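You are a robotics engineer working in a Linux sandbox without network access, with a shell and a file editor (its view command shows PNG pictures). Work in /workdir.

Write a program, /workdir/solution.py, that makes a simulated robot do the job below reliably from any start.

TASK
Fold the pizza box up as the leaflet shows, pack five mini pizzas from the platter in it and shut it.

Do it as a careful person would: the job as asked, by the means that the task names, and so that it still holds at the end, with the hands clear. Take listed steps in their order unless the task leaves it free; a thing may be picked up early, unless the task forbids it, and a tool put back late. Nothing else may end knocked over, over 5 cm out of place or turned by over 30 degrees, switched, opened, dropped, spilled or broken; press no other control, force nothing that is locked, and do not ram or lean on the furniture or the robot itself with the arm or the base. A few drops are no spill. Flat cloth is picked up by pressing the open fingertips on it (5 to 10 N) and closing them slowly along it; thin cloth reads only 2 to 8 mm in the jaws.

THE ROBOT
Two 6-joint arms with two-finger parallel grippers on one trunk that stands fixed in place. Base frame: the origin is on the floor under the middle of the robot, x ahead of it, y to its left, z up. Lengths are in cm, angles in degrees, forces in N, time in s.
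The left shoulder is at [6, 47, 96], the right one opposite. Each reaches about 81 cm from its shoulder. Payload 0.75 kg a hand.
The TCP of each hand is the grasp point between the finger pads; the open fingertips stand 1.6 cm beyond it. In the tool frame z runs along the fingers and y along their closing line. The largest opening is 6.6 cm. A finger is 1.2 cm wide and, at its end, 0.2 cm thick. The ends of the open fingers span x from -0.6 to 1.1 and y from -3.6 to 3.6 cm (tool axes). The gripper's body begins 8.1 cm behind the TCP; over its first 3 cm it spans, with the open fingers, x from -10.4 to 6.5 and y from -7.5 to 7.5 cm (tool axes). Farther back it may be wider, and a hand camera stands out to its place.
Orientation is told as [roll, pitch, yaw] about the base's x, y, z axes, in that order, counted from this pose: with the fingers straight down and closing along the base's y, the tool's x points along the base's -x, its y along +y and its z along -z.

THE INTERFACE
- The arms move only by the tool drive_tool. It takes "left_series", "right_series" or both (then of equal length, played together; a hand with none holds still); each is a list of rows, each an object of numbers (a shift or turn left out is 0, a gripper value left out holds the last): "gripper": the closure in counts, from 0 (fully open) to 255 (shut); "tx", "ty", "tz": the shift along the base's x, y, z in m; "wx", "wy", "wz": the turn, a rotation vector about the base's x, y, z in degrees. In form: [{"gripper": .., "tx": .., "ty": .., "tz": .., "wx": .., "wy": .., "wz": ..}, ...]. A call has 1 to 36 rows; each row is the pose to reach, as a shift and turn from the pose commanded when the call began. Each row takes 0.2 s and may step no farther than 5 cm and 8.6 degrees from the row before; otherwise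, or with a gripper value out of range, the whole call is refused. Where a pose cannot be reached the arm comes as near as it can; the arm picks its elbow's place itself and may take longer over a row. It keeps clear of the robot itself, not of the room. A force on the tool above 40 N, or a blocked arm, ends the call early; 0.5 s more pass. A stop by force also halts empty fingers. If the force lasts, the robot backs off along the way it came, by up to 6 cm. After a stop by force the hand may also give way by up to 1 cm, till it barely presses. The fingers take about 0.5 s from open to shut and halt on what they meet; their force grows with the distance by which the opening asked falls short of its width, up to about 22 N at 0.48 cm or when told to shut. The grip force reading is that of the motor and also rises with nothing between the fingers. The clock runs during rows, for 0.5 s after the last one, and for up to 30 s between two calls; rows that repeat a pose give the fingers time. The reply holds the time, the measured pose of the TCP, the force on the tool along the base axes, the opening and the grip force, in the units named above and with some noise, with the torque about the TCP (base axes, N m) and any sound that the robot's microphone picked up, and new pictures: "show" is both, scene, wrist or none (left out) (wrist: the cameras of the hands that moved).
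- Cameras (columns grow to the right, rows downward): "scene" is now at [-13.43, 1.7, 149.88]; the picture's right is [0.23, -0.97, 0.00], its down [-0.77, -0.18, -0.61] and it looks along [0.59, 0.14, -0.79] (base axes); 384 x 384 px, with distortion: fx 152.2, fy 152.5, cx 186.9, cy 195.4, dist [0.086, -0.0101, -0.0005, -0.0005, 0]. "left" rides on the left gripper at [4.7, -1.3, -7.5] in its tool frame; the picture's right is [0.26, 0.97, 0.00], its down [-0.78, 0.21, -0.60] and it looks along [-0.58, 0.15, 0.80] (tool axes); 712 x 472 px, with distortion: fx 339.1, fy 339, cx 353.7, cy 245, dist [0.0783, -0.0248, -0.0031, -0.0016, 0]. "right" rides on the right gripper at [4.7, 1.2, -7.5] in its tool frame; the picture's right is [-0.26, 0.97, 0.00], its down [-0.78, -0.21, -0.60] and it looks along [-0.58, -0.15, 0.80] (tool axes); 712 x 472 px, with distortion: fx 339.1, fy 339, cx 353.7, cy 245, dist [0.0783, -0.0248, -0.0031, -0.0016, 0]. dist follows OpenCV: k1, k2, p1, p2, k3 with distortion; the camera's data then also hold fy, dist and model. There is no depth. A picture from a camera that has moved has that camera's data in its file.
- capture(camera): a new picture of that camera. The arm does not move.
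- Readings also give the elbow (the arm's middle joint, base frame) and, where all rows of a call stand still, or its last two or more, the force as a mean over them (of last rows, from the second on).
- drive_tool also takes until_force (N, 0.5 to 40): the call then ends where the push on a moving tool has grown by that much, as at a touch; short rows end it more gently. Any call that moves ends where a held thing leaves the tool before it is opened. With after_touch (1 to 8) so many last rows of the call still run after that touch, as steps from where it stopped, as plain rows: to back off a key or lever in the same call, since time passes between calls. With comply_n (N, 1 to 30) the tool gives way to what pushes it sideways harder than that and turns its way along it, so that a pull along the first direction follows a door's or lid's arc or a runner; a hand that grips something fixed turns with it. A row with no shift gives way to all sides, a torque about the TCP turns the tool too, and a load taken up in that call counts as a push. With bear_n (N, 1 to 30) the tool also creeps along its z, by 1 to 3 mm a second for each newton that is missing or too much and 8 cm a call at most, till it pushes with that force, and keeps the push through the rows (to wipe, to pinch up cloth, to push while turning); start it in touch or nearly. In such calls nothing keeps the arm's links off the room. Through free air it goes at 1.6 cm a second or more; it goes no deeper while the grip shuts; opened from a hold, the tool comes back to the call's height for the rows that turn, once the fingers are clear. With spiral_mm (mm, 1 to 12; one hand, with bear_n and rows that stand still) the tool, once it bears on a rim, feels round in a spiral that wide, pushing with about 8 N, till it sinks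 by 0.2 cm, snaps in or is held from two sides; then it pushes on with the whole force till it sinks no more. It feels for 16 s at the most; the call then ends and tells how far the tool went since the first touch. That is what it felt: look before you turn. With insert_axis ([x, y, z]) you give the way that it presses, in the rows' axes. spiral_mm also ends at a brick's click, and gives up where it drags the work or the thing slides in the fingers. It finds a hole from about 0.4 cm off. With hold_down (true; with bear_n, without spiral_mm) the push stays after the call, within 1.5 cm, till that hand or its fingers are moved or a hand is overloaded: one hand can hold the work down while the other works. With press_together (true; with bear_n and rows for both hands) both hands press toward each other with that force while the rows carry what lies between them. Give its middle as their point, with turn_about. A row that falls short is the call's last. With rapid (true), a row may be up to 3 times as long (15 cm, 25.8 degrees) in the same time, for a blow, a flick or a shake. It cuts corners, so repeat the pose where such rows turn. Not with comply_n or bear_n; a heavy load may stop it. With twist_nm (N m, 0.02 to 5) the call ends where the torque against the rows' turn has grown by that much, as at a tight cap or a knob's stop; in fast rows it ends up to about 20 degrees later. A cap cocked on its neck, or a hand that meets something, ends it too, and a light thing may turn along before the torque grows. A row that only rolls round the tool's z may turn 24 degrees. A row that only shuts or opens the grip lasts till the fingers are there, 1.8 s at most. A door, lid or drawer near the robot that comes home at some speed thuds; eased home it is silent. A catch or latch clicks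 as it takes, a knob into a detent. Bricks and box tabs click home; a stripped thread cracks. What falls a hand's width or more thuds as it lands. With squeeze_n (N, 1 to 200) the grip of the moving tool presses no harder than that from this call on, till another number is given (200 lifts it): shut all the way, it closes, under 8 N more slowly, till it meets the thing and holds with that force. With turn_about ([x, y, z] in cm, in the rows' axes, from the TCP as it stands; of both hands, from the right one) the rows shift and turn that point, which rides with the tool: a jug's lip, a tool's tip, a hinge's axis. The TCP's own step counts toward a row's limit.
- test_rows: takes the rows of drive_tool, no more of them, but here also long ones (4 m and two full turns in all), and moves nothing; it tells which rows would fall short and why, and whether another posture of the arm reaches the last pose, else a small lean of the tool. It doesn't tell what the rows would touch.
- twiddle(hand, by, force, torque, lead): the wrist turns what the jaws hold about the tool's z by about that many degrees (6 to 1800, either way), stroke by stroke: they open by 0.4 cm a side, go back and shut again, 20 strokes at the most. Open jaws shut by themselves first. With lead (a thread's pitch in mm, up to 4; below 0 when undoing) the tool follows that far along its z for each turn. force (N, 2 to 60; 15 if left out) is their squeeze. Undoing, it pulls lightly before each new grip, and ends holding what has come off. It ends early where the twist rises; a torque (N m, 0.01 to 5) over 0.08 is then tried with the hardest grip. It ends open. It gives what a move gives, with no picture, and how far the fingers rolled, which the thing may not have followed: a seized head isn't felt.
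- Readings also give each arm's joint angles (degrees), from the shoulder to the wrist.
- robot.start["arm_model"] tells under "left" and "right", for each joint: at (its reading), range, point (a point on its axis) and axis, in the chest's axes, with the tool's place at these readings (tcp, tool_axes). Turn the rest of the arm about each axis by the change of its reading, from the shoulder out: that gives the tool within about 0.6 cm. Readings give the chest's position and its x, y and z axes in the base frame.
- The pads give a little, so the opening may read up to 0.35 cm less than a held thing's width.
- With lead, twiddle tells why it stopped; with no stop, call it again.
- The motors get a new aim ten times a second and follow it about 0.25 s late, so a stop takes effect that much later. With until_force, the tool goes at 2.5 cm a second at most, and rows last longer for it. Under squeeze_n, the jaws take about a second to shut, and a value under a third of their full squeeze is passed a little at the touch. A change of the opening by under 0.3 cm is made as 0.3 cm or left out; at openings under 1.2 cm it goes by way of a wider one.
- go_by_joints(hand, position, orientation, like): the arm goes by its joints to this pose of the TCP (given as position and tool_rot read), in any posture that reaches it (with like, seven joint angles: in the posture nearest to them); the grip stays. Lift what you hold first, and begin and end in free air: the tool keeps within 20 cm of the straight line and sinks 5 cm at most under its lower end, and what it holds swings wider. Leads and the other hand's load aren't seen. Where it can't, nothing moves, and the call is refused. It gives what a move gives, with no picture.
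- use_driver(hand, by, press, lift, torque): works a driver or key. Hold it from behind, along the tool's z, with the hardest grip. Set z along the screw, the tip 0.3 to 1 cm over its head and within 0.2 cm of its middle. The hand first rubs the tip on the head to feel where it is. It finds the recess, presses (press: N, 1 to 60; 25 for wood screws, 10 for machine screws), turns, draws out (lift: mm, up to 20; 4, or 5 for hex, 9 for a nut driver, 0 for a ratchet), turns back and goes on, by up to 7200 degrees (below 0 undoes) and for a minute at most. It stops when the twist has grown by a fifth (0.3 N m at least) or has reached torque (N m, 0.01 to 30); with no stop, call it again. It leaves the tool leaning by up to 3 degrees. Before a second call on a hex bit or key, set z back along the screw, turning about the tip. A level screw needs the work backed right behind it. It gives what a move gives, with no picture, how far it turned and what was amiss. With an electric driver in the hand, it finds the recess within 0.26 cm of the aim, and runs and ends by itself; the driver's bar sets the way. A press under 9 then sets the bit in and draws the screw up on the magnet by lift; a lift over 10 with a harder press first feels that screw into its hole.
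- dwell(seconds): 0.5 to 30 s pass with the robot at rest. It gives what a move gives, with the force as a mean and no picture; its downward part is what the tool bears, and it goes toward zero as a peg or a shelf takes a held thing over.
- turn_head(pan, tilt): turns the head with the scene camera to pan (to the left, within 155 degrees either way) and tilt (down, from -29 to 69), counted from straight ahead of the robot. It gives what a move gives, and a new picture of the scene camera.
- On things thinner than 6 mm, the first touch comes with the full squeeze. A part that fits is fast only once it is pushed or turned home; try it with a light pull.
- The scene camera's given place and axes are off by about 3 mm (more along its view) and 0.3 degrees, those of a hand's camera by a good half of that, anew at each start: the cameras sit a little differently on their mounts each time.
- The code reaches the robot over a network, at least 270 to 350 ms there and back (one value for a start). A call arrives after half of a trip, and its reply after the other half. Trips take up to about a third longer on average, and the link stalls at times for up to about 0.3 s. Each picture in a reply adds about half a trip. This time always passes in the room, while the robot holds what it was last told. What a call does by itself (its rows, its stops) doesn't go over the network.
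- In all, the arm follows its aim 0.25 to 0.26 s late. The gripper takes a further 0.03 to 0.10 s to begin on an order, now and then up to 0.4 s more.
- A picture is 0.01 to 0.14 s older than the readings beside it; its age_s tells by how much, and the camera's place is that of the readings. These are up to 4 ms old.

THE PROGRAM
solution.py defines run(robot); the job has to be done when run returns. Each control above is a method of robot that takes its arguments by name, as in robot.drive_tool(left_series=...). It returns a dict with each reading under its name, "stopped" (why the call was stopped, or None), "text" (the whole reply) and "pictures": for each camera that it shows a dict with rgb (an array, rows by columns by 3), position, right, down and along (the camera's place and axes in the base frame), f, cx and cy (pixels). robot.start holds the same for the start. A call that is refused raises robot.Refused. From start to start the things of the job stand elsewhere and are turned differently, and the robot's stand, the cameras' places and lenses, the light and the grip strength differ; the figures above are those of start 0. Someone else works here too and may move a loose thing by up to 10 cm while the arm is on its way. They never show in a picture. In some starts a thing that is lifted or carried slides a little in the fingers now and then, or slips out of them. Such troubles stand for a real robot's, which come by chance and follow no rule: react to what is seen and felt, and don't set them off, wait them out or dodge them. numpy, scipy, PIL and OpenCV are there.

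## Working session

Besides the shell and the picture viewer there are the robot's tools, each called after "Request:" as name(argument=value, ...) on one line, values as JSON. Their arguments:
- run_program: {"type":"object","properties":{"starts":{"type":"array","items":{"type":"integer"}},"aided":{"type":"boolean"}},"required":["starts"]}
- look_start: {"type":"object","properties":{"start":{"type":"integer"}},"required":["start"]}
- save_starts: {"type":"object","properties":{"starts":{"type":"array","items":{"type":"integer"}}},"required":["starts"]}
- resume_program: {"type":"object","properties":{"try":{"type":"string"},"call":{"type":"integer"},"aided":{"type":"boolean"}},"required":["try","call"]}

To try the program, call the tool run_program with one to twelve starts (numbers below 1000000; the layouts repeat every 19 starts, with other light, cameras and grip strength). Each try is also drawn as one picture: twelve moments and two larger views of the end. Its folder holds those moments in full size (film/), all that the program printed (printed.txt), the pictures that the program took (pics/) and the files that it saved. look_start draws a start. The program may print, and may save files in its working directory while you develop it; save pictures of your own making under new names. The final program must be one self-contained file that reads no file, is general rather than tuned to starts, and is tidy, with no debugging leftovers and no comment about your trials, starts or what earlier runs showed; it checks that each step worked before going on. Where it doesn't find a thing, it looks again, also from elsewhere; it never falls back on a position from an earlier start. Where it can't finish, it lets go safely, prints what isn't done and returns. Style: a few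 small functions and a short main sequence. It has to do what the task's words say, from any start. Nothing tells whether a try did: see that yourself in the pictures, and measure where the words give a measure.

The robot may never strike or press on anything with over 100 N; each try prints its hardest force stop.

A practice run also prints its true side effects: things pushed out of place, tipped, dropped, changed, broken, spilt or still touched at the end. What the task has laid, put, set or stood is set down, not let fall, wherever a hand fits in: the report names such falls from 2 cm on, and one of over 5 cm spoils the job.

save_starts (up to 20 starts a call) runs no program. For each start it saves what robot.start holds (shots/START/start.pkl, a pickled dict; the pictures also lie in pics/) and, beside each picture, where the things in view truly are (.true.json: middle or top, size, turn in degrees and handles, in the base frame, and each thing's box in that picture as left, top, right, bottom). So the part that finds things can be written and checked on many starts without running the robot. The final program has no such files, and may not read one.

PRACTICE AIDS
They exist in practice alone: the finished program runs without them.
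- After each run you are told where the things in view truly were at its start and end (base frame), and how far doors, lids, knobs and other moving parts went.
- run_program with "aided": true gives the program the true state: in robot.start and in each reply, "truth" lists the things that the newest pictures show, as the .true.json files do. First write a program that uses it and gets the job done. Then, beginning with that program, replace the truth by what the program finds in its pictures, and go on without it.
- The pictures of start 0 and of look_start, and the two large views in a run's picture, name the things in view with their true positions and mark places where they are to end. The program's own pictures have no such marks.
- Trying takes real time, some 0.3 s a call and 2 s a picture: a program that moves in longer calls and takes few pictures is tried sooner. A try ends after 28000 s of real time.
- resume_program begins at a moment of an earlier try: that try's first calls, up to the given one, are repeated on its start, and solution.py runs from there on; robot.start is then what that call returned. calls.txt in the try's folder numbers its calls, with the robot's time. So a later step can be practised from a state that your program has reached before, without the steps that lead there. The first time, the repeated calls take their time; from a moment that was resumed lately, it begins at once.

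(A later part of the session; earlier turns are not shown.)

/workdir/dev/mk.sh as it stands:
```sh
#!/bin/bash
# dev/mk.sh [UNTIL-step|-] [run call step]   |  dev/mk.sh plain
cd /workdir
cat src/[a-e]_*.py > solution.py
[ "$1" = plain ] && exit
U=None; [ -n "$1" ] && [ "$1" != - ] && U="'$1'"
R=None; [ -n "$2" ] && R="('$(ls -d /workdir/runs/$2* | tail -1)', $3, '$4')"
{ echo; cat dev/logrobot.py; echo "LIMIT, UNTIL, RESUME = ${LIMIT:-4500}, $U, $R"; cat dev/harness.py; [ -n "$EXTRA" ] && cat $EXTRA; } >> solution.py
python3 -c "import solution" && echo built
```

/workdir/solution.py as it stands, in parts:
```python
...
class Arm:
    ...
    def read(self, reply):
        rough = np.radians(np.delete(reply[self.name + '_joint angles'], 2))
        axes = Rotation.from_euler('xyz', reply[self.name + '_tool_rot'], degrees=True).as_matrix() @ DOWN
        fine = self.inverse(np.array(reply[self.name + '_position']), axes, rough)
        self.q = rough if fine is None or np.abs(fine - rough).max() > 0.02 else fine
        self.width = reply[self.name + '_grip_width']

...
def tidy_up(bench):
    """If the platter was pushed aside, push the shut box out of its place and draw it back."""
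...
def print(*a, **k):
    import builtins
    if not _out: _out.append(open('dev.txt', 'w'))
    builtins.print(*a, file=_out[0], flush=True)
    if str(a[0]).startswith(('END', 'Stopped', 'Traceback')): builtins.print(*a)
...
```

Request:
run_program(starts=[0,19,38,57,76,95], aided=true)

```text
start 0: the program ran to its end; ended at 1781 s after 599 calls; force stops 1, the hardest at 40 N; side effects: none; picture: runs/075_start0/film.png
truly, at the start (base frame, cm): pizza box middle [33.7, 33.1, 74.1], turned 31.0 degrees; mini pizza middle [48.1, -9.5, 76.0], turned 75.0 degrees; pizza box inside top [33.7, 33.3, 74.3], turned 31.0 degrees; mini pizza middle [45.1, 5.5, 76.0], turned -135.0 degrees; mini pizza middle [51.1, -0.5, 76.0], turned 5.0 degrees; mini pizza middle [42.1, -3.4, 76.0], turned -65.0 degrees; mini pizza middle [57.1, -6.6, 76.0], turned 145.0 degrees; pizza box front wall middle [40.2, 22.3, 74.1], turned to -0.0 degrees (shut 90.0, open 0.0); pizza box wall top middle [41.6, 20.0, 74.1], turned to 0.0 degrees (shut 90.0, open 0.0); pizza box inner wall middle [43.0, 17.7, 74.1], turned to 0.0 degrees (shut 90.0, open 0.0); pizza box left front ear middle [30.0, 16.0, 74.1], turned to -0.0 degrees (shut 90.0, open 0.0); pizza box left side middle [23.4, 26.9, 74.1], turned to 0.0 degrees (shut 90.0, open 0.0); pizza box right front ear middle [50.6, 28.4, 74.1], turned to -0.0 degrees (shut 90.0, open 0.0); pizza box right side middle [44.1, 39.3, 74.1], turned to 0.0 degrees (shut 90.0, open 0.0); pizza box back wall middle [27.3, 43.9, 74.1], turned to -0.0 degrees (shut 90.0, open 0.0); platter middle [48.1, -3.5, 74.6], turned -135.0 degrees
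truly, at the end (base frame, cm): pizza box middle [38.9, 24.9, 74.1], turned 3.0 degrees; mini pizza middle [42.5, 29.9, 75.1], turned -99.0 degrees; pizza box inside top [38.9, 25.1, 74.3], turned 3.0 degrees; mini pizza middle [38.9, 25.1, 75.1], turned 41.0 degrees; mini pizza middle [43.1, 20.6, 75.1], turned 116.0 degrees; mini pizza middle [35.5, 20.6, 75.1], turned -171.0 degrees; pizza box left back ear middle [31.4, 34.4, 76.6], turned to 89.5 degrees (shut 90.0, open 0.0); pizza box lid middle [38.8, 25.6, 78.7], turned to 93.8 degrees (shut 90.0, open 0.0); pizza box left lid wing middle [29.6, 24.8, 76.8], turned to 89.8 degrees (shut 90.0, open 0.0); pizza box left side middle [29.2, 24.4, 76.6], turned to 89.4 degrees (shut 90.0, open 0.0); pizza box back wall middle [38.3, 35.2, 76.6], turned to 87.5 degrees (shut 90.0, open 0.0); pizza box right back ear middle [45.3, 35.1, 76.6], turned to 89.4 degrees (shut 90.0, open 0.0); pizza box wall top middle [39.4, 15.1, 79.0], turned to 90.3 degrees (shut 90.0, open 0.0); pizza box left front ear middle [32.7, 14.7, 76.6], turned to 89.6 degrees (shut 90.0, open 0.0); pizza box right lid wing middle [47.9, 25.9, 76.8], turned to 94.0 degrees (shut 90.0, open 0.0); pizza box lid flap middle [39.4, 15.9, 76.6], turned to 85.9 degrees (shut 90.0, open 0.0)
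truly, parts that move: pizza box front wall turns from 90 (shut) to 0 (open) degrees: -0 at the start, -0.1 to 100.5 on the way, 89.4 at the end; pizza box wall top turns from 90 (shut) to 0 (open) degrees: 0 at the start, 0 to 90.4 on the way, 90.3 at the end; pizza box inner wall turns from 90 (shut) to 0 (open) degrees: 0 at the start, 0 to 112.3 on the way, 88.9 at the end; pizza box left front ear turns from 90 (shut) to 0 (open) degrees: -0 at the start, -2.4 to 139.8 on the way, 89.6 at the end; pizza box left side turns from 90 (shut) to 0 (open) degrees: 0 at the start, 0 to 135.8 on the way, 89.4 at the end; pizza box right front ear turns from 90 (shut) to 0 (open) degrees: -0 at the start, -0 to 141.3 on the way, 89.6 at the end; pizza box right side turns from 90 (shut) to 0 (open) degrees: 0 at the start, 0 to 121.9 on the way, 89.4 at the end; pizza box back wall turns from 90 (shut) to 0 (open) degrees: -0 at the start, -0.1 to 90.5 on the way, 87.5 at the end
END [38.9 24.9  3. ] be- 90 lid 94 wing- 90 side- 89 back 88 be+ 89 top 90 fe- 90 wing+ 94 flap 86

start 19: the program ran to its end; ended at 1757 s after 602 calls; force stops 0; side effects: none; picture: runs/075_start19/film.png
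truly, at the start (base frame, cm): pizza box middle [33.7, 33.1, 74.1], turned 31.0 degrees; mini pizza middle [48.1, -9.5, 76.0], turned 75.0 degrees; pizza box inside top [33.7, 33.3, 74.3], turned 31.0 degrees; mini pizza middle [45.1, 5.5, 76.0], turned -135.0 degrees; mini pizza middle [51.1, -0.5, 76.0], turned 5.0 degrees; mini pizza middle [42.1, -3.4, 76.0], turned -65.0 degrees; mini pizza middle [57.1, -6.6, 76.0], turned 145.0 degrees; pizza box front wall middle [40.2, 22.3, 74.1], turned to -0.0 degrees (shut 90.0, open 0.0); pizza box wall top middle [41.6, 20.0, 74.1], turned to 0.0 degrees (shut 90.0, open 0.0); pizza box inner wall middle [43.0, 17.7, 74.1], turned to 0.0 degrees (shut 90.0, open 0.0); pizza box left front ear middle [30.0, 16.0, 74.1], turned to -0.0 degrees (shut 90.0, open 0.0); pizza box left side middle [23.4, 26.9, 74.1], turned to 0.0 degrees (shut 90.0, open 0.0); pizza box right front ear middle [50.6, 28.4, 74.1], turned to -0.0 degrees (shut 90.0, open 0.0); pizza box right side middle [44.1, 39.3, 74.1], turned to 0.0 degrees (shut 90.0, open 0.0); platter middle [48.1, -3.5, 74.6], turned -135.0 degrees; pizza box back wall middle [27.3, 43.9, 74.1], turned to -0.0 degrees (shut 90.0, open 0.0)
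truly, at the end (base frame, cm): pizza box middle [38.6, 24.4, 74.1], turned 4.0 degrees; mini pizza middle [41.8, 29.9, 75.1], turned -104.0 degrees; pizza box inside top [38.6, 24.6, 74.3], turned 4.0 degrees; mini pizza middle [42.7, 20.5, 75.1], turned 43.0 degrees; mini pizza middle [34.9, 20.2, 75.1], turned -170.0 degrees; pizza box left back ear middle [30.9, 33.7, 76.6], turned to 89.5 degrees (shut 90.0, open 0.0); pizza box lid middle [38.5, 25.1, 78.7], turned to 94.0 degrees (shut 90.0, open 0.0); pizza box left lid wing middle [29.4, 24.2, 76.8], turned to 90.7 degrees (shut 90.0, open 0.0); pizza box back wall middle [37.8, 34.7, 76.6], turned to 87.5 degrees (shut 90.0, open 0.0); pizza box left side middle [28.9, 23.7, 76.6], turned to 89.4 degrees (shut 90.0, open 0.0); pizza box right back ear middle [44.8, 34.8, 76.6], turned to 89.4 degrees (shut 90.0, open 0.0); pizza box wall top middle [39.3, 14.6, 79.0], turned to 89.6 degrees (shut 90.0, open 0.0); pizza box left front ear middle [32.6, 14.1, 76.6], turned to 89.6 degrees (shut 90.0, open 0.0); pizza box right lid wing middle [47.6, 25.6, 76.8], turned to 94.4 degrees (shut 90.0, open 0.0); pizza box lid flap middle [39.3, 15.5, 76.5], turned to 85.7 degrees (shut 90.0, open 0.0); pizza box right side middle [48.2, 25.2, 76.6], turned to 89.4 degrees (shut 90.0, open 0.0)
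truly, parts that move: pizza box front wall turns from 90 (shut) to 0 (open) degrees: -0 at the start, -0.1 to 99.4 on the way, 89.4 at the end; pizza box wall top turns from 90 (shut) to 0 (open) degrees: 0 at the start, 0 to 96.4 on the way, 89.6 at the end; pizza box inner wall turns from 90 (shut) to 0 (open) degrees: 0 at the start, 0 to 114 on the way, 89.6 at the end; pizza box left front ear turns from 90 (shut) to 0 (open) degrees: -0 at the start, -0.2 to 142 on the way, 89.6 at the end; pizza box left side turns from 90 (shut) to 0 (open) degrees: 0 at the start, 0 to 134.1 on the way, 89.4 at the end; pizza box right front ear turns from 90 (shut) to 0 (open) degrees: -0 at the start, -3.7 to 141.9 on the way, 89.6 at the end; pizza box right side turns from 90 (shut) to 0 (open) degrees: 0 at the start, 0 to 136.7 on the way, 89.4 at the end; pizza box back wall turns from 90 (shut) to 0 (open) degrees: -0 at the start, -0.5 to 90.5 on the way, 87.5 at the end
END [38.6 24.4  4. ] be- 90 lid 94 wing- 91 back 88 side- 89 be+ 89 top 90 fe- 90 wing+ 94 flap 86 side+ 89

start 38: the program ran to its end; ended at 1828 s after 620 calls; force stops 3, the hardest at 50 N; side effects: none; picture: runs/075_start38/film.png
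truly, at the start (base frame, cm): pizza box middle [33.7, 33.1, 74.1], turned 31.0 degrees; mini pizza middle [48.1, -9.5, 76.0], turned 75.0 degrees; pizza box inside top [33.7, 33.3, 74.3], turned 31.0 degrees; mini pizza middle [45.1, 5.5, 76.0], turned -135.0 degrees; mini pizza middle [51.1, -0.5, 76.0], turned 5.0 degrees; mini pizza middle [42.1, -3.4, 76.0], turned -65.0 degrees; mini pizza middle [57.1, -6.6, 76.0], turned 145.0 degrees; pizza box front wall middle [40.2, 22.3, 74.1], turned to -0.0 degrees (shut 90.0, open 0.0); platter middle [48.1, -3.5, 74.6], turned -135.0 degrees; pizza box wall top middle [41.6, 20.0, 74.1], turned to 0.0 degrees (shut 90.0, open 0.0); pizza box left front ear middle [30.0, 16.0, 74.1], turned to -0.0 degrees (shut 90.0, open 0.0); pizza box inner wall middle [43.0, 17.7, 74.1], turned to 0.0 degrees (shut 90.0, open 0.0); pizza box left side middle [23.4, 26.9, 74.1], turned to 0.0 degrees (shut 90.0, open 0.0); pizza box right front ear middle [50.6, 28.4, 74.1], turned to -0.0 degrees (shut 90.0, open 0.0); pizza box right side middle [44.1, 39.3, 74.1], turned to 0.0 degrees (shut 90.0, open 0.0); pizza box back wall middle [27.3, 43.9, 74.1], turned to -0.0 degrees (shut 90.0, open 0.0)
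truly, at the end (base frame, cm): pizza box middle [38.7, 25.4, 74.1], turned 3.0 degrees; mini pizza middle [42.3, 30.5, 75.1], turned -106.0 degrees; pizza box inside top [38.7, 25.6, 74.3], turned 3.0 degrees; mini pizza middle [38.4, 25.9, 75.1], turned 42.0 degrees; mini pizza middle [42.6, 21.4, 75.1], turned 118.0 degrees; mini pizza middle [35.1, 21.3, 75.1], turned -171.0 degrees; pizza box left back ear middle [31.2, 34.8, 76.6], turned to 89.6 degrees (shut 90.0, open 0.0); pizza box lid middle [38.7, 26.1, 78.7], turned to 94.1 degrees (shut 90.0, open 0.0); pizza box left lid wing middle [29.5, 25.3, 76.8], turned to 90.1 degrees (shut 90.0, open 0.0); pizza box left side middle [29.1, 24.9, 76.6], turned to 89.4 degrees (shut 90.0, open 0.0); pizza box back wall middle [38.2, 35.6, 76.6], turned to 87.5 degrees (shut 90.0, open 0.0); pizza box right back ear middle [45.2, 35.6, 76.6], turned to 89.5 degrees (shut 90.0, open 0.0); pizza box wall top middle [39.3, 15.6, 79.0], turned to 89.2 degrees (shut 90.0, open 0.0); pizza box left front ear middle [32.5, 15.2, 76.6], turned to 89.6 degrees (shut 90.0, open 0.0); pizza box right lid wing middle [47.7, 26.3, 76.8], turned to 96.1 degrees (shut 90.0, open 0.0); pizza box lid flap middle [39.2, 16.4, 76.4], turned to 85.6 degrees (shut 90.0, open 0.0)
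truly, parts that move: pizza box front wall turns from 90 (shut) to 0 (open) degrees: -0 at the start, -0.1 to 98.9 on the way, 89.4 at the end; pizza box wall top turns from 90 (shut) to 0 (open) degrees: 0 at the start, 0 to 96.8 on the way, 89.2 at the end; pizza box left front ear turns from 90 (shut) to 0 (open) degrees: -0 at the start, -1.2 to 142.5 on the way, 89.6 at the end; pizza box inner wall turns from 90 (shut) to 0 (open) degrees: 0 at the start, 0 to 113.5 on the way, 89.9 at the end; pizza box left side turns from 90 (shut) to 0 (open) degrees: 0 at the start, 0 to 134.8 on the way, 89.4 at the end; pizza box right front ear turns from 90 (shut) to 0 (open) degrees: -0 at the start, -3.8 to 140.9 on the way, 89.6 at the end; pizza box right side turns from 90 (shut) to 0 (open) degrees: 0 at the start, 0 to 136.8 on the way, 89.4 at the end; pizza box back wall turns from 90 (shut) to 0 (open) degrees: -0 at the start, -0.2 to 90.5 on the way, 87.5 at the end
END [38.7 25.4  3. ] be- 90 lid 94 wing- 90 side- 89 back 88 be+ 90 top 89 fe- 90 wing+ 96 flap 86

start 57: the program ran to its end; ended at 1970 s after 677 calls; force stops 3, the hardest at 44 N; side effects: none; picture: runs/075_start57/film.png
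truly, at the start (base frame, cm): pizza box middle [33.7, 33.1, 74.1], turned 31.0 degrees; mini pizza middle [48.1, -9.5, 76.0], turned 75.0 degrees; pizza box inside top [33.7, 33.3, 74.3], turned 31.0 degrees; mini pizza middle [45.1, 5.5, 76.0], turned -135.0 degrees; mini pizza middle [51.1, -0.5, 76.0], turned 5.0 degrees; mini pizza middle [42.1, -3.4, 76.0], turned -65.0 degrees; mini pizza middle [57.1, -6.6, 76.0], turned 145.0 degrees; pizza box front wall middle [40.2, 22.3, 74.1], turned to -0.0 degrees (shut 90.0, open 0.0); pizza box wall top middle [41.6, 20.0, 74.1], turned to 0.0 degrees (shut 90.0, open 0.0); pizza box inner wall middle [43.0, 17.7, 74.1], turned to 0.0 degrees (shut 90.0, open 0.0); pizza box right front ear middle [50.6, 28.4, 74.1], turned to -0.0 degrees (shut 90.0, open 0.0); pizza box left front ear middle [30.0, 16.0, 74.1], turned to -0.0 degrees (shut 90.0, open 0.0); pizza box right side middle [44.1, 39.3, 74.1], turned to 0.0 degrees (shut 90.0, open 0.0); pizza box left side middle [23.4, 26.9, 74.1], turned to 0.0 degrees (shut 90.0, open 0.0); leaflet middle [58.6, 48.1, 87.3], turned -57.0 degrees; platter middle [48.1, -3.5, 74.6], turned -135.0 degrees
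truly, at the end (base frame, cm): pizza box middle [39.5, 24.8, 74.1], turned -2.0 degrees; pizza box inside top [39.5, 24.9, 74.3], turned -2.0 degrees; mini pizza middle [39.5, 25.3, 75.1], turned -109.0 degrees; mini pizza middle [43.1, 20.2, 75.1], turned 36.0 degrees; mini pizza middle [35.5, 20.7, 75.1], turned -177.0 degrees; pizza box left back ear middle [32.9, 34.9, 76.6], turned to 89.5 degrees (shut 90.0, open 0.0); pizza box lid middle [39.5, 25.5, 78.7], turned to 94.2 degrees (shut 90.0, open 0.0); pizza box left side middle [29.8, 25.1, 76.6], turned to 89.5 degrees (shut 90.0, open 0.0); pizza box back wall middle [39.8, 35.0, 76.6], turned to 87.5 degrees (shut 90.0, open 0.0); pizza box wall top middle [39.1, 14.9, 79.0], turned to 89.6 degrees (shut 90.0, open 0.0); pizza box right back ear middle [46.8, 34.3, 76.6], turned to 89.5 degrees (shut 90.0, open 0.0); pizza box left front ear middle [32.3, 15.2, 76.6], turned to 89.6 degrees (shut 90.0, open 0.0); pizza box lid flap middle [39.1, 15.8, 76.4], turned to 85.5 degrees (shut 90.0, open 0.0); pizza box inner wall middle [39.1, 15.3, 76.6], turned to 89.5 degrees (shut 90.0, open 0.0); pizza box right lid wing middle [48.5, 24.9, 76.8], turned to 94.7 degrees (shut 90.0, open 0.0); pizza box front wall middle [39.1, 14.6, 76.6], turned to 89.4 degrees (shut 90.0, open 0.0)
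truly, parts that move: pizza box front wall turns from 90 (shut) to 0 (open) degrees: -0 at the start, -0.1 to 98.8 on the way, 89.4 at the end; pizza box wall top turns from 90 (shut) to 0 (open) degrees: 0 at the start, 0 to 95.6 on the way, 89.6 at the end; pizza box inner wall turns from 90 (shut) to 0 (open) degrees: 0 at the start, 0 to 113.5 on the way, 89.5 at the end; pizza box right front ear turns from 90 (shut) to 0 (open) degrees: -0 at the start, -2.6 to 141.4 on the way, 89.6 at the end; pizza box left front ear turns from 90 (shut) to 0 (open) degrees: -0 at the start, -2.3 to 140.8 on the way, 89.6 at the end; pizza box right side turns from 90 (shut) to 0 (open) degrees: 0 at the start, 0 to 135.9 on the way, 89.5 at the end; pizza box left side turns from 90 (shut) to 0 (open) degrees: 0 at the start, 0 to 134.9 on the way, 89.5 at the end; pizza box back wall turns from 90 (shut) to 0 (open) degrees: -0 at the start, -0.3 to 90.5 on the way, 87.5 at the end
END [39.5 24.8 -2. ] be- 90 wing- 91 lid 94 side- 90 back 88 top 90 be+ 90 fe- 90 flap 86 inner 90 wing+ 95

start 76: the program ran to its end; ended at 1717 s after 576 calls; force stops 1, the hardest at 40 N; side effects: none; picture: runs/075_start76/film.png
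truly, at the start (base frame, cm): pizza box middle [33.7, 33.1, 74.1], turned 31.0 degrees; mini pizza middle [48.1, -9.5, 76.0], turned 75.0 degrees; pizza box inside top [33.7, 33.3, 74.3], turned 31.0 degrees; mini pizza middle [45.1, 5.5, 76.0], turned -135.0 degrees; mini pizza middle [51.1, -0.5, 76.0], turned 5.0 degrees; mini pizza middle [42.1, -3.4, 76.0], turned -65.0 degrees; mini pizza middle [57.1, -6.6, 76.0], turned 145.0 degrees; pizza box right side middle [44.1, 39.3, 74.1], turned to 0.0 degrees (shut 90.0, open 0.0); pizza box right front ear middle [50.6, 28.4, 74.1], turned to -0.0 degrees (shut 90.0, open 0.0); pizza box front wall middle [40.2, 22.3, 74.1], turned to -0.0 degrees (shut 90.0, open 0.0); pizza box wall top middle [41.6, 20.0, 74.1], turned to 0.0 degrees (shut 90.0, open 0.0); leaflet middle [58.6, 48.1, 87.3], turned -57.0 degrees; pizza box inner wall middle [43.0, 17.7, 74.1], turned to 0.0 degrees (shut 90.0, open 0.0); platter middle [48.1, -3.5, 74.6], turned -135.0 degrees; pizza box right back ear middle [37.6, 50.1, 74.1], turned to 0.0 degrees (shut 90.0, open 0.0); pizza box back wall middle [27.3, 43.9, 74.1], turned to -0.0 degrees (shut 90.0, open 0.0)
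truly, at the end (base frame, cm): pizza box middle [39.3, 25.5, 74.1], turned 2.0 degrees; mini pizza middle [43.0, 31.5, 75.1], turned -96.0 degrees; pizza box inside top [39.3, 25.7, 74.3], turned 2.0 degrees; mini pizza middle [43.2, 21.7, 75.1], turned 41.0 degrees; mini pizza middle [35.5, 21.4, 75.1], turned -173.0 degrees; pizza box left back ear middle [32.0, 35.1, 76.6], turned to 89.6 degrees (shut 90.0, open 0.0); pizza box lid middle [39.3, 26.2, 78.8], turned to 93.4 degrees (shut 90.0, open 0.0); pizza box left lid wing middle [30.1, 25.6, 76.9], turned to 90.7 degrees (shut 90.0, open 0.0); pizza box left side middle [29.6, 25.2, 76.6], turned to 89.3 degrees (shut 90.0, open 0.0); pizza box back wall middle [38.9, 35.8, 76.6], turned to 87.5 degrees (shut 90.0, open 0.0); pizza box wall top middle [39.6, 15.7, 79.0], turned to 86.0 degrees (shut 90.0, open 0.0); pizza box right back ear middle [45.9, 35.6, 76.6], turned to 89.5 degrees (shut 90.0, open 0.0); pizza box left front ear middle [32.9, 15.4, 76.6], turned to 89.6 degrees (shut 90.0, open 0.0); pizza box lid flap middle [39.6, 16.5, 76.7], turned to 86.2 degrees (shut 90.0, open 0.0); pizza box inner wall middle [39.6, 16.0, 76.6], turned to 93.2 degrees (shut 90.0, open 0.0); pizza box right lid wing middle [48.3, 26.2, 76.9], turned to 95.0 degrees (shut 90.0, open 0.0)
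truly, parts that move: pizza box right side turns from 90 (shut) to 0 (open) degrees: 0 at the start, 0 to 138.6 on the way, 89.3 at the end; pizza box right front ear turns from 90 (shut) to 0 (open) degrees: -0 at the start, -7.2 to 140 on the way, 89.6 at the end; pizza box front wall turns from 90 (shut) to 0 (open) degrees: -0 at the start, -0.1 to 98.6 on the way, 89.4 at the end; pizza box wall top turns from 90 (shut) to 0 (open) degrees: 0 at the start, 0 to 86.1 on the way, 86 at the end; pizza box inner wall turns from 90 (shut) to 0 (open) degrees: 0 at the start, 0 to 119 on the way, 93.2 at the end; pizza box right back ear turns from 90 (shut) to 0 (open) degrees: 0 at the start, -7.2 to 172 on the way, 89.5 at the end; pizza box back wall turns from 90 (shut) to 0 (open) degrees: -0 at the start, -0.2 to 90.5 on the way, 87.5 at the end; pizza box left side turns from 90 (shut) to 0 (open) degrees: 0 at the start, 0 to 134.3 on the way, 89.3 at the end
END [39.3 25.5  2. ] be- 90 lid 93 wing- 91 side- 89 back 88 top 86 be+ 90 fe- 90 flap 86 inner 93 wing+ 95

start 95: the program ran to its end; ended at 1765 s after 585 calls; force stops 0; side effects: none; picture: runs/075_start95/film.png
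truly, at the start (base frame, cm): pizza box middle [33.7, 33.1, 74.1], turned 31.0 degrees; mini pizza middle [48.1, -9.5, 76.0], turned 75.0 degrees; pizza box inside top [33.7, 33.3, 74.3], turned 31.0 degrees; mini pizza middle [45.1, 5.5, 76.0], turned -135.0 degrees; mini pizza middle [51.1, -0.5, 76.0], turned 5.0 degrees; mini pizza middle [42.1, -3.4, 76.0], turned -65.0 degrees; mini pizza middle [57.1, -6.6, 76.0], turned 145.0 degrees; leaflet middle [58.6, 48.1, 87.3], turned -57.0 degrees; pizza box right side middle [44.1, 39.3, 74.1], turned to 0.0 degrees (shut 90.0, open 0.0); pizza box right front ear middle [50.6, 28.4, 74.1], turned to -0.0 degrees (shut 90.0, open 0.0); pizza box front wall middle [40.2, 22.3, 74.1], turned to -0.0 degrees (shut 90.0, open 0.0); pizza box wall top middle [41.6, 20.0, 74.1], turned to 0.0 degrees (shut 90.0, open 0.0); pizza box inner wall middle [43.0, 17.7, 74.1], turned to 0.0 degrees (shut 90.0, open 0.0); platter middle [48.1, -3.5, 74.6], turned -135.0 degrees; pizza box right back ear middle [37.6, 50.1, 74.1], turned to 0.0 degrees (shut 90.0, open 0.0); pizza box back wall middle [27.3, 43.9, 74.1], turned to -0.0 degrees (shut 90.0, open 0.0)
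truly, at the end (base frame, cm): pizza box middle [39.4, 25.0, 74.1], turned -1.0 degrees; mini pizza middle [43.5, 29.9, 75.1], turned -109.0 degrees; pizza box inside top [39.4, 25.1, 74.3], turned -1.0 degrees; mini pizza middle [43.2, 20.6, 75.1], turned 38.0 degrees; mini pizza middle [35.5, 21.0, 75.1], turned -175.0 degrees; pizza box left back ear middle [32.6, 34.9, 76.6], turned to 89.7 degrees (shut 90.0, open 0.0); pizza box left lid wing middle [30.3, 25.5, 76.8], turned to 90.3 degrees (shut 90.0, open 0.0); pizza box lid middle [39.4, 25.7, 78.7], turned to 94.0 degrees (shut 90.0, open 0.0); pizza box left side middle [29.8, 25.1, 76.6], turned to 89.4 degrees (shut 90.0, open 0.0); pizza box back wall middle [39.6, 35.2, 76.6], turned to 87.5 degrees (shut 90.0, open 0.0); pizza box wall top middle [39.3, 15.1, 79.0], turned to 85.1 degrees (shut 90.0, open 0.0); pizza box right back ear middle [46.5, 34.7, 76.6], turned to 89.6 degrees (shut 90.0, open 0.0); pizza box left front ear middle [32.6, 15.2, 76.6], turned to 89.6 degrees (shut 90.0, open 0.0); pizza box lid flap middle [39.3, 16.0, 76.5], turned to 85.8 degrees (shut 90.0, open 0.0); pizza box inner wall middle [39.3, 15.5, 76.6], turned to 94.1 degrees (shut 90.0, open 0.0); pizza box right lid wing middle [48.5, 25.3, 76.8], turned to 94.6 degrees (shut 90.0, open 0.0)
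truly, parts that move: pizza box right side turns from 90 (shut) to 0 (open) degrees: 0 at the start, 0 to 138.5 on the way, 89.4 at the end; pizza box right front ear turns from 90 (shut) to 0 (open) degrees: -0 at the start, -7.2 to 138.9 on the way, 89.6 at the end; pizza box front wall turns from 90 (shut) to 0 (open) degrees: -0 at the start, -0.1 to 98.3 on the way, 89.4 at the end; pizza box wall top turns from 90 (shut) to 0 (open) degrees: 0 at the start, 0 to 85.1 on the way, 85.1 at the end; pizza box inner wall turns from 90 (shut) to 0 (open) degrees: 0 at the start, 0 to 117.6 on the way, 94.1 at the end; pizza box right back ear turns from 90 (shut) to 0 (open) degrees: 0 at the start, -7.1 to 172 on the way, 89.6 at the end; pizza box back wall turns from 90 (shut) to 0 (open) degrees: -0 at the start, -0.3 to 90.5 on the way, 87.5 at the end; pizza box left side turns from 90 (shut) to 0 (open) degrees: 0 at the start, 0 to 134.6 on the way, 89.4 at the end
END [39.4 25.  -1. ] be- 90 wing- 90 lid 94 side- 89 back 88 top 85 be+ 90 fe- 90 flap 86 inner 94 wing+ 95
```

```bash
cd /workdir; cp -r src tmp/src_075; for s in 0 19 38 57 76 95; do echo == $s; grep -E "Trying|Stopped|not in the|^  #" runs/075_start$s/dev.txt | cut -c1-200; done; tail -12 runs/075_start38/dev.txt | cut -c1-200
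```

```text
== 0
Trying again to lift the edge of the inner: out of the right hand's reach
  #243 stopped in row 20 (right hand): the force on the tool passed its limit at 40 N (the readings are from after the stop); the commanded pose is now the measured one
Trying again to tuck the back ear+: stopped in row 20 (right hand): the force on the tool passed its limit at 40 N (the readings are from after the stop); the commanded pose is now the measured one
  #322  heard: click, click
== 19
  #307  heard: click, click
Trying again to roll the front wall: the box is not where it was
== 38
  #178 stopped in row 18 (left hand): the force on the tool passed its limit at 40 N (the readings are from after the stop); the commanded pose is now the measured one
Trying again to lift the edge of the side+: stopped in row 18 (left hand): the force on the tool passed its limit at 40 N (the readings are from after the stop); the commanded pose is now the measured
  #292  heard: click, click
Trying again to roll the front wall: the box is not where it was
  #412 stopped in row 8 (left hand): the force on the tool passed its limit at 46 N (the readings are from after the stop); the commanded pose is now the measured one
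Trying again to lift the edge of the wing-: stopped in row 8 (left hand): the force on the tool passed its limit at 46 N (the readings are from after the stop); the commanded pose is now the measured 
  #460 stopped in row 25 (left hand): the force on the tool passed its limit at 50 N (the readings are from after the stop); the commanded pose is now the measured one
Trying again to fold the wing-: stopped in row 25 (left hand): the force on the tool passed its limit at 50 N (the readings are from after the stop); the commanded pose is now the measured one
== 57
  #119 stopped in row 8 (right hand): the force on the tool passed its limit at 44 N (the readings are from after the stop); the commanded pose is now the measured one
Trying again to lift the edge of the inner: stopped in row 8 (right hand): the force on the tool passed its limit at 44 N (the readings are from after the stop); the commanded pose is now the measured
  #328  heard: click, click
  #340 stopped in row 18 (left hand): the force on the tool passed its limit at 44 N (the readings are from after the stop); the commanded pose is now the measured one
Trying again to lift the edge of the wing+: stopped in row 18 (left hand): the force on the tool passed its limit at 44 N (the readings are from after the stop); the commanded pose is now the measured
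  #490 stopped in row 24 (left hand): the force on the tool passed its limit at 44 N (the readings are from after the stop); the commanded pose is now the measured one
Trying again to fold the wing-: stopped in row 24 (left hand): the force on the tool passed its limit at 44 N (the readings are from after the stop); the commanded pose is now the measured one
  #551 stopped in row 6 (right hand): the force on the tool changed by as much as was asked; the commanded pose now lies on the row's line, as far along as the tool got
Trying again to pack all the pizzas: stopped in row 6 (right hand): the force on the tool changed by as much as was asked; the commanded pose now lies on the row's line, as far along as the tool got
== 76
  #273  heard: click, click
  #367 stopped in row 2 (left hand): the force on the tool passed its limit at 40 N (the readings are from after the stop); the commanded pose is now the measured one
Trying again to lift the edge of the wing-: stopped in row 2 (left hand): the force on the tool passed its limit at 40 N (the readings are from after the stop); the commanded pose is now the measured 
  #437  right hand out of reach, approached as far as the arm can: row 21 (row 21: the arm would meet the robot's body; short by
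Trying again to pack all the pizzas: it found no way there; nothing moved
== 95
  #289  heard: click, click
#540 1593s pizzas_in_box (40.0 4.1 4) err -0.18 0.19 -0.5 [126 0.79] | top 85/89 flap 60/56
#556 1629s pizzas_in_box (40.0 4.1 4) err -0.18 0.30 -0.5 [126 0.78] | top 85/89 flap 60/56
#573 1672s pizzas_in_box (39.7 4.0 3) err -0.16 0.26 -0.6 [133 0.88] | top 85/89 flap 60/56
== shut at #575
#586 1711s tuck_lid (39.9 3.5 4) err 0.03 -0.07 0.1 [181 0.69][127 0.24][124 0.23][175 0.63][132 0.24] | top 85/89 back 89/? lid 67/65 flap 57/56
#600 1760s look (39.8 3.1 3) err -0.02 0.15 -0.2 [180 0.75][83 0.26][95 0.09][87 0.19][101 0.09] | top 84/89 back 87/? lid 85/85 flap 84/90
#607 1779s look (39.8 3.0 3) err -0.03 0.12 -0.2 [164 0.71][143 0.50][149 0.15][115 0.36][142 0.10] | top 84/89 back 90/? lid 86/94 flap 84/86
== tidy_up at #607
#612 1779s search (39.0 25.5 3) err 0.30 0.10 -0.2  | top 84/89 back 90/88 lid 86/94 flap 84/86 be+ 95/90
#613 platter [ 62.5 -16.5] 48.0 []
#619 platter [46.5 -2.5] 48.0 []
END [38.7 25.4  3. ] be- 90 lid 94 wing- 90 side- 89 back 88 be+ 90 top 89 fe- 90 wing+ 96 flap 86
```

View /workdir/runs/075_start0/film.png

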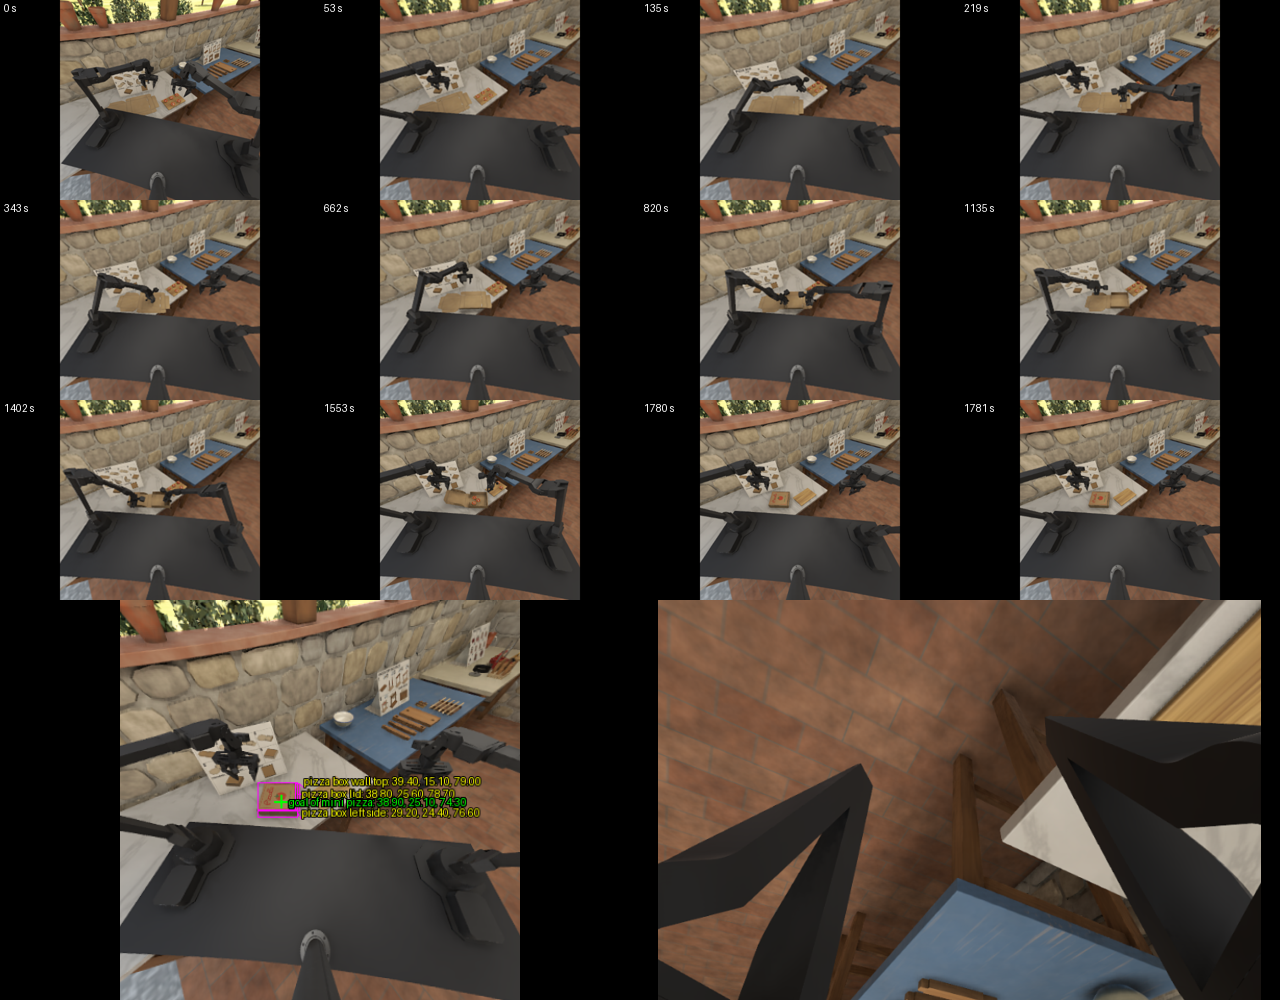

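```bash
cd /workdir; dev/mk.sh plain; cp solution.py tmp/solution_076.py; python3 -c "import solution; print('ok')"; wc -l solution.py; awk 'length>150' solution.py | wc -l; grep -n -E "open\(|pickle|truth|import " solution.py; grep -n "#" solution.py; python3 - <<'EOF'
import ast,re
src=open('/workdir/solution.py').read(); tree=ast.parse(src)
names=set()
for n in ast.walk(tree):
    if isinstance(n,(ast.FunctionDef,ast.ClassDef)): names.add(n.name)
for n in tree.body:
    if isinstance(n,ast.Assign):
        for t in n.targets:
            for m in ast.walk(t):
                if isinstance(m,ast.Name): names.add(m.id)
print('unused:',[k for k in sorted(names) if len(re.findall(r'\b%s\b'%k,src))<2])
EOF
```

```text
ok
1781 solution.py
2
6:import cv2
7:import numpy as np
8:from scipy.optimize import least_squares
9:from scipy.spatial import KDTree
10:from scipy.spatial.transform import Rotation
24:# ---------------------------------------------------------------- rotations
61:# ---------------------------------------------------------------- the arms
302:# ---------------------------------------------------------------- the box
429:# ---------------------------------------------------------------- seeing
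687:# ---------------------------------------------------------------- movements
688:# A pose is (TCP, tool axes, gap of the jaws, push of the fingertips), in the box's own axes.
689:# A movement is a list of stages. The hand flies to its first pose and then goes in straight lines.
1042:# ---------------------------------------------------------------- the robot at the table
1323:# ---------------------------------------------------------------- getting ready
1481:# ---------------------------------------------------------------- the job
unused: []
```

Request:
run_program(starts=[121,122,123,124,125,126,127,128,129,130,131,132])

```text
start 121: the program ran to its end; ended at 1802 s after 602 calls; force stops 0; side effects: none; picture: runs/076_start121/film.png
truly, at the start (base frame, cm): pizza box middle [30.2, 18.2, 74.1], turned -175.0 degrees; mini pizza middle [36.9, -29.5, 76.0], turned -63.0 degrees; pizza box inside top [30.2, 18.0, 74.3], turned -175.0 degrees; mini pizza middle [32.2, -37.6, 76.0], turned 7.0 degrees; mini pizza middle [45.5, -29.9, 76.0], turned 157.0 degrees; mini pizza middle [49.2, -38.6, 76.0], turned 87.0 degrees; mini pizza middle [40.7, -38.1, 76.0], turned -133.0 degrees; platter middle [40.9, -33.9, 74.6], turned 87.0 degrees; pizza box back wall middle [31.2, 5.6, 74.1], turned to -0.0 degrees (shut 90.0, open 0.0); pizza box lid middle [32.2, -6.4, 74.1], turned to 0.0 degrees (shut 90.0, open 0.0); pizza box right lid wing middle [21.2, -7.6, 74.1], turned to 0.0 degrees (shut 90.0, open 0.0); pizza box lid flap middle [33.1, -17.9, 74.1], turned to 0.0 degrees (shut 90.0, open 0.0); pizza box left back ear middle [43.2, 6.7, 74.1], turned to 0.0 degrees (shut 90.0, open 0.0); pizza box left lid wing middle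 [43.3, -5.8, 74.1], turned to 0.0 degrees (shut 90.0, open 0.0); pizza box right side middle [18.1, 17.2, 74.1], turned to 0.0 degrees (shut 90.0, open 0.0); pizza box left side middle [42.2, 19.2, 74.1], turned to 0.0 degrees (shut 90.0, open 0.0)
truly, at the end (base frame, cm): pizza box middle [41.1, -2.2, 74.1], turned 2.0 degrees; pizza box inside top [41.1, -2.0, 74.3], turned 2.0 degrees; platter middle [40.9, -33.9, 74.6], turned 87.0 degrees; pizza box left front ear middle [34.8, -12.3, 76.6], turned to 89.6 degrees (shut 90.0, open 0.0); pizza box wall top middle [41.5, -12.0, 79.0], turned to 87.4 degrees (shut 90.0, open 0.0); pizza box front wall middle [41.5, -12.4, 76.6], turned to 89.4 degrees (shut 90.0, open 0.0); pizza box inner wall middle [41.5, -11.6, 76.6], turned to 91.8 degrees (shut 90.0, open 0.0); pizza box lid flap middle [41.5, -11.2, 76.3], turned to 85.9 degrees (shut 90.0, open 0.0); pizza box left back ear middle [33.7, 7.3, 76.6], turned to 90.3 degrees (shut 90.0, open 0.0); pizza box back wall middle [40.6, 8.1, 76.6], turned to 88.0 degrees (shut 90.0, open 0.0); pizza box right back ear middle [47.6, 7.9, 76.6], turned to 90.3 degrees (shut 90.0, open 0.0); pizza box left side middle [31.4, -2.6, 76.6], turned to 89.5 degrees (shut 90.0, open 0.0); pizza box left lid wing middle [31.9, -2.2, 76.7], turned to 89.8 degrees (shut 90.0, open 0.0); pizza box lid middle [41.1, -1.5, 78.6], turned to 93.9 degrees (shut 90.0, open 0.0); pizza box right lid wing middle [50.3, -1.4, 76.7], turned to 88.6 degrees (shut 90.0, open 0.0); pizza box right side middle [50.8, -1.8, 76.6], turned to 89.5 degrees (shut 90.0, open 0.0)
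truly, parts that move: pizza box back wall turns from 90 (shut) to 0 (open) degrees: -0 at the start, -0.3 to 90.5 on the way, 88 at the end; pizza box lid turns from 90 (shut) to 0 (open) degrees: 0 at the start, -1.8 to 93.9 on the way, 93.9 at the end; pizza box right lid wing turns from 90 (shut) to 0 (open) degrees: 0 at the start, 0 to 156.5 on the way, 88.6 at the end; pizza box lid flap turns from 90 (shut) to 0 (open) degrees: 0 at the start, 0 to 110.7 on the way, 85.9 at the end; pizza box left back ear turns from 90 (shut) to 0 (open) degrees: 0 at the start, -10.4 to 172 on the way, 90.3 at the end; pizza box left lid wing turns from 90 (shut) to 0 (open) degrees: 0 at the start, 0 to 172 on the way, 89.8 at the end; pizza box right side turns from 90 (shut) to 0 (open) degrees: 0 at the start, 0 to 136.6 on the way, 89.5 at the end; pizza box left side turns from 90 (shut) to 0 (open) degrees: 0 at the start, 0 to 139.8 on the way, 89.5 at the end

start 122: the program ran to its end; ended at 1653 s after 557 calls; force stops 0; side effects: none; picture: runs/076_start122/film.png
truly, at the start (base frame, cm): pizza box middle [43.7, 5.3, 74.1], turned 6.0 degrees; mini pizza middle [41.8, -37.8, 76.0], turned -79.0 degrees; pizza box inside top [43.6, 5.5, 74.3], turned 6.0 degrees; mini pizza middle [38.1, -29.2, 76.0], turned -149.0 degrees; mini pizza middle [36.4, -44.4, 76.0], turned 61.0 degrees; mini pizza middle [32.6, -35.8, 76.0], turned -9.0 degrees; mini pizza middle [47.2, -31.3, 76.0], turned 141.0 degrees; platter middle [38.6, -35.2, 74.6], turned 141.0 degrees; pizza box left side middle [31.7, 4.0, 74.1], turned to 0.0 degrees (shut 90.0, open 0.0); pizza box left front ear middle [33.0, -8.7, 74.1], turned to -0.0 degrees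 (shut 90.0, open 0.0); pizza box left back ear middle [30.3, 16.5, 74.1], turned to 0.0 degrees (shut 90.0, open 0.0); pizza box front wall middle [45.0, -7.2, 74.1], turned to -0.0 degrees (shut 90.0, open 0.0); pizza box wall top middle [45.3, -9.9, 74.1], turned to 0.0 degrees (shut 90.0, open 0.0); pizza box back wall middle [42.3, 17.8, 74.1], turned to -0.0 degrees (shut 90.0, open 0.0); pizza box inner wall middle [45.6, -12.6, 74.1], turned to 0.0 degrees (shut 90.0, open 0.0); pizza box right side middle [55.7, 6.6, 74.1], turned to 0.0 degrees (shut 90.0, open 0.0)
truly, at the end (base frame, cm): pizza box middle [40.1, -0.8, 74.1], turned -6.0 degrees; mini pizza middle [44.4, 4.3, 75.1], turned -124.0 degrees; pizza box inside top [40.1, -0.6, 74.3], turned -6.0 degrees; platter middle [38.6, -35.2, 74.6], turned 141.0 degrees; pizza box wall top middle [39.1, -10.6, 79.0], turned to 86.0 degrees (shut 90.0, open 0.0); pizza box left front ear middle [32.4, -9.9, 76.6], turned to 89.6 degrees (shut 90.0, open 0.0); pizza box left back ear middle [34.1, 9.7, 76.6], turned to 90.0 degrees (shut 90.0, open 0.0); pizza box front wall middle [39.1, -10.9, 76.6], turned to 89.4 degrees (shut 90.0, open 0.0); pizza box inner wall middle [39.2, -10.2, 76.6], turned to 93.1 degrees (shut 90.0, open 0.0); pizza box lid flap middle [39.2, -9.8, 76.8], turned to 86.8 degrees (shut 90.0, open 0.0); pizza box back wall middle [41.1, 9.4, 76.6], turned to 87.7 degrees (shut 90.0, open 0.0); pizza box right back ear middle [48.0, 8.3, 76.6], turned to 90.0 degrees (shut 90.0, open 0.0); pizza box left lid wing middle [31.0, 0.5, 76.9], turned to 90.5 degrees (shut 90.0, open 0.0); pizza box lid middle [40.2, -0.1, 78.8], turned to 92.9 degrees (shut 90.0, open 0.0); pizza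 box left side middle [30.5, 0.2, 76.6], turned to 89.3 degrees (shut 90.0, open 0.0); pizza box right lid wing middle [49.1, -1.3, 76.9], turned to 95.5 degrees (shut 90.0, open 0.0)
truly, parts that move: pizza box left side turns from 90 (shut) to 0 (open) degrees: 0 at the start, 0 to 134.3 on the way, 89.3 at the end; pizza box left front ear turns from 90 (shut) to 0 (open) degrees: -0 at the start, -0.5 to 143.4 on the way, 89.6 at the end; pizza box left back ear turns from 90 (shut) to 0 (open) degrees: 0 at the start, -0.4 to 172 on the way, 90 at the end; pizza box front wall turns from 90 (shut) to 0 (open) degrees: -0 at the start, -0.1 to 100.1 on the way, 89.4 at the end; pizza box wall top turns from 90 (shut) to 0 (open) degrees: 0 at the start, 0 to 86.1 on the way, 86 at the end; pizza box back wall turns from 90 (shut) to 0 (open) degrees: -0 at the start, -0.1 to 90.5 on the way, 87.7 at the end; pizza box inner wall turns from 90 (shut) to 0 (open) degrees: 0 at the start, -0.2 to 114.1 on the way, 93.1 at the end; pizza box right side turns from 90 (shut) to 0 (open) degrees: 0 at the start, 0 to 138.7 on the way, 89.3 at the end

start 123: the program ran to its end; ended at 1649 s after 557 calls; force stops 0; side effects: none; picture: runs/076_start123/film.png
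truly, at the start (base frame, cm): pizza box middle [37.5, 3.2, 74.1], turned -27.0 degrees; mini pizza middle [32.1, -33.5, 76.0], turned -81.0 degrees; pizza box inside top [37.6, 3.3, 74.3], turned -27.0 degrees; mini pizza middle [25.1, -39.9, 76.0], turned -11.0 degrees; mini pizza middle [41.0, -46.0, 76.0], turned 69.0 degrees; mini pizza middle [40.1, -36.7, 76.0], turned 139.0 degrees; mini pizza middle [33.0, -42.9, 76.0], turned -151.0 degrees; pizza box front wall middle [31.9, -8.1, 74.1], turned to 0.0 degrees (shut 90.0, open 0.0); pizza box left front ear middle [21.1, -2.8, 74.1], turned to 0.0 degrees (shut 90.0, open 0.0); pizza box wall top middle [30.7, -10.5, 74.1], turned to 0.0 degrees (shut 90.0, open 0.0); pizza box left side middle [26.7, 8.6, 74.1], turned to 0.0 degrees (shut 90.0, open 0.0); pizza box inner wall middle [29.5, -12.9, 74.1], turned to 0.0 degrees (shut 90.0, open 0.0); pizza box right front ear middle [42.6, -13.6, 74.1], turned to -0.0 degrees (shut 90.0, open 0.0); pizza box right side middle [48.3, -2.2, 74.1], turned to 0.0 degrees (shut 90.0, open 0.0); pizza box back wall middle [43.2, 14.4, 74.1], turned to -0.0 degrees (shut 90.0, open 0.0); pizza box left back ear middle [32.4, 19.8, 74.1], turned to 0.0 degrees (shut 90.0, open 0.0)
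truly, at the end (base frame, cm): pizza box middle [40.1, -0.8, 74.1], turned -4.0 degrees; pizza box inside top [40.2, -0.6, 74.3], turned -4.0 degrees; platter middle [34.5, -39.0, 74.6], turned 69.0 degrees; pizza box wall top middle [39.5, -10.6, 79.0], turned to 87.4 degrees (shut 90.0, open 0.0); pizza box left front ear middle [32.8, -10.2, 76.6], turned to 89.6 degrees (shut 90.0, open 0.0); pizza box left back ear middle [33.8, 9.4, 76.6], turned to 90.0 degrees (shut 90.0, open 0.0); pizza box front wall middle [39.5, -11.0, 76.6], turned to 89.4 degrees (shut 90.0, open 0.0); pizza box inner wall middle [39.5, -10.2, 76.6], turned to 91.7 degrees (shut 90.0, open 0.0); pizza box lid flap middle [39.6, -9.8, 76.6], turned to 86.4 degrees (shut 90.0, open 0.0); pizza box back wall middle [40.8, 9.4, 76.6], turned to 87.8 degrees (shut 90.0, open 0.0); pizza box right back ear middle [47.7, 8.6, 76.6], turned to 90.0 degrees (shut 90.0, open 0.0); pizza box lid middle [40.2, -0.1, 78.8], turned to 93.3 degrees (shut 90.0, open 0.0); pizza box left side middle [30.5, -0.2, 76.6], turned to 89.3 degrees (shut 90.0, open 0.0); pizza box right lid wing middle [49.1, -1.0, 76.9], turned to 96.3 degrees (shut 90.0, open 0.0); pizza box right side middle [49.8, -1.4, 76.6], turned to 89.3 degrees (shut 90.0, open 0.0)
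truly, parts that move: pizza box front wall turns from 90 (shut) to 0 (open) degrees: 0 at the start, -0.1 to 98.2 on the way, 89.4 at the end; pizza box left front ear turns from 90 (shut) to 0 (open) degrees: 0 at the start, -1.3 to 143.9 on the way, 89.6 at the end; pizza box wall top turns from 90 (shut) to 0 (open) degrees: 0 at the start, 0 to 96.9 on the way, 87.4 at the end; pizza box left side turns from 90 (shut) to 0 (open) degrees: 0 at the start, 0 to 135.1 on the way, 89.3 at the end; pizza box inner wall turns from 90 (shut) to 0 (open) degrees: 0 at the start, 0 to 116.6 on the way, 91.7 at the end; pizza box right front ear turns from 90 (shut) to 0 (open) degrees: -0 at the start, -4.9 to 143.5 on the way, 89.6 at the end; pizza box right side turns from 90 (shut) to 0 (open) degrees: 0 at the start, 0 to 137.3 on the way, 89.3 at the end; pizza box back wall turns from 90 (shut) to 0 (open) degrees: -0 at the start, -0.3 to 90.5 on the way, 87.8 at the end

start 124: the program ran to its end; ended at 1733 s after 579 calls; force stops 0; side effects: none; picture: runs/076_start124/film.png
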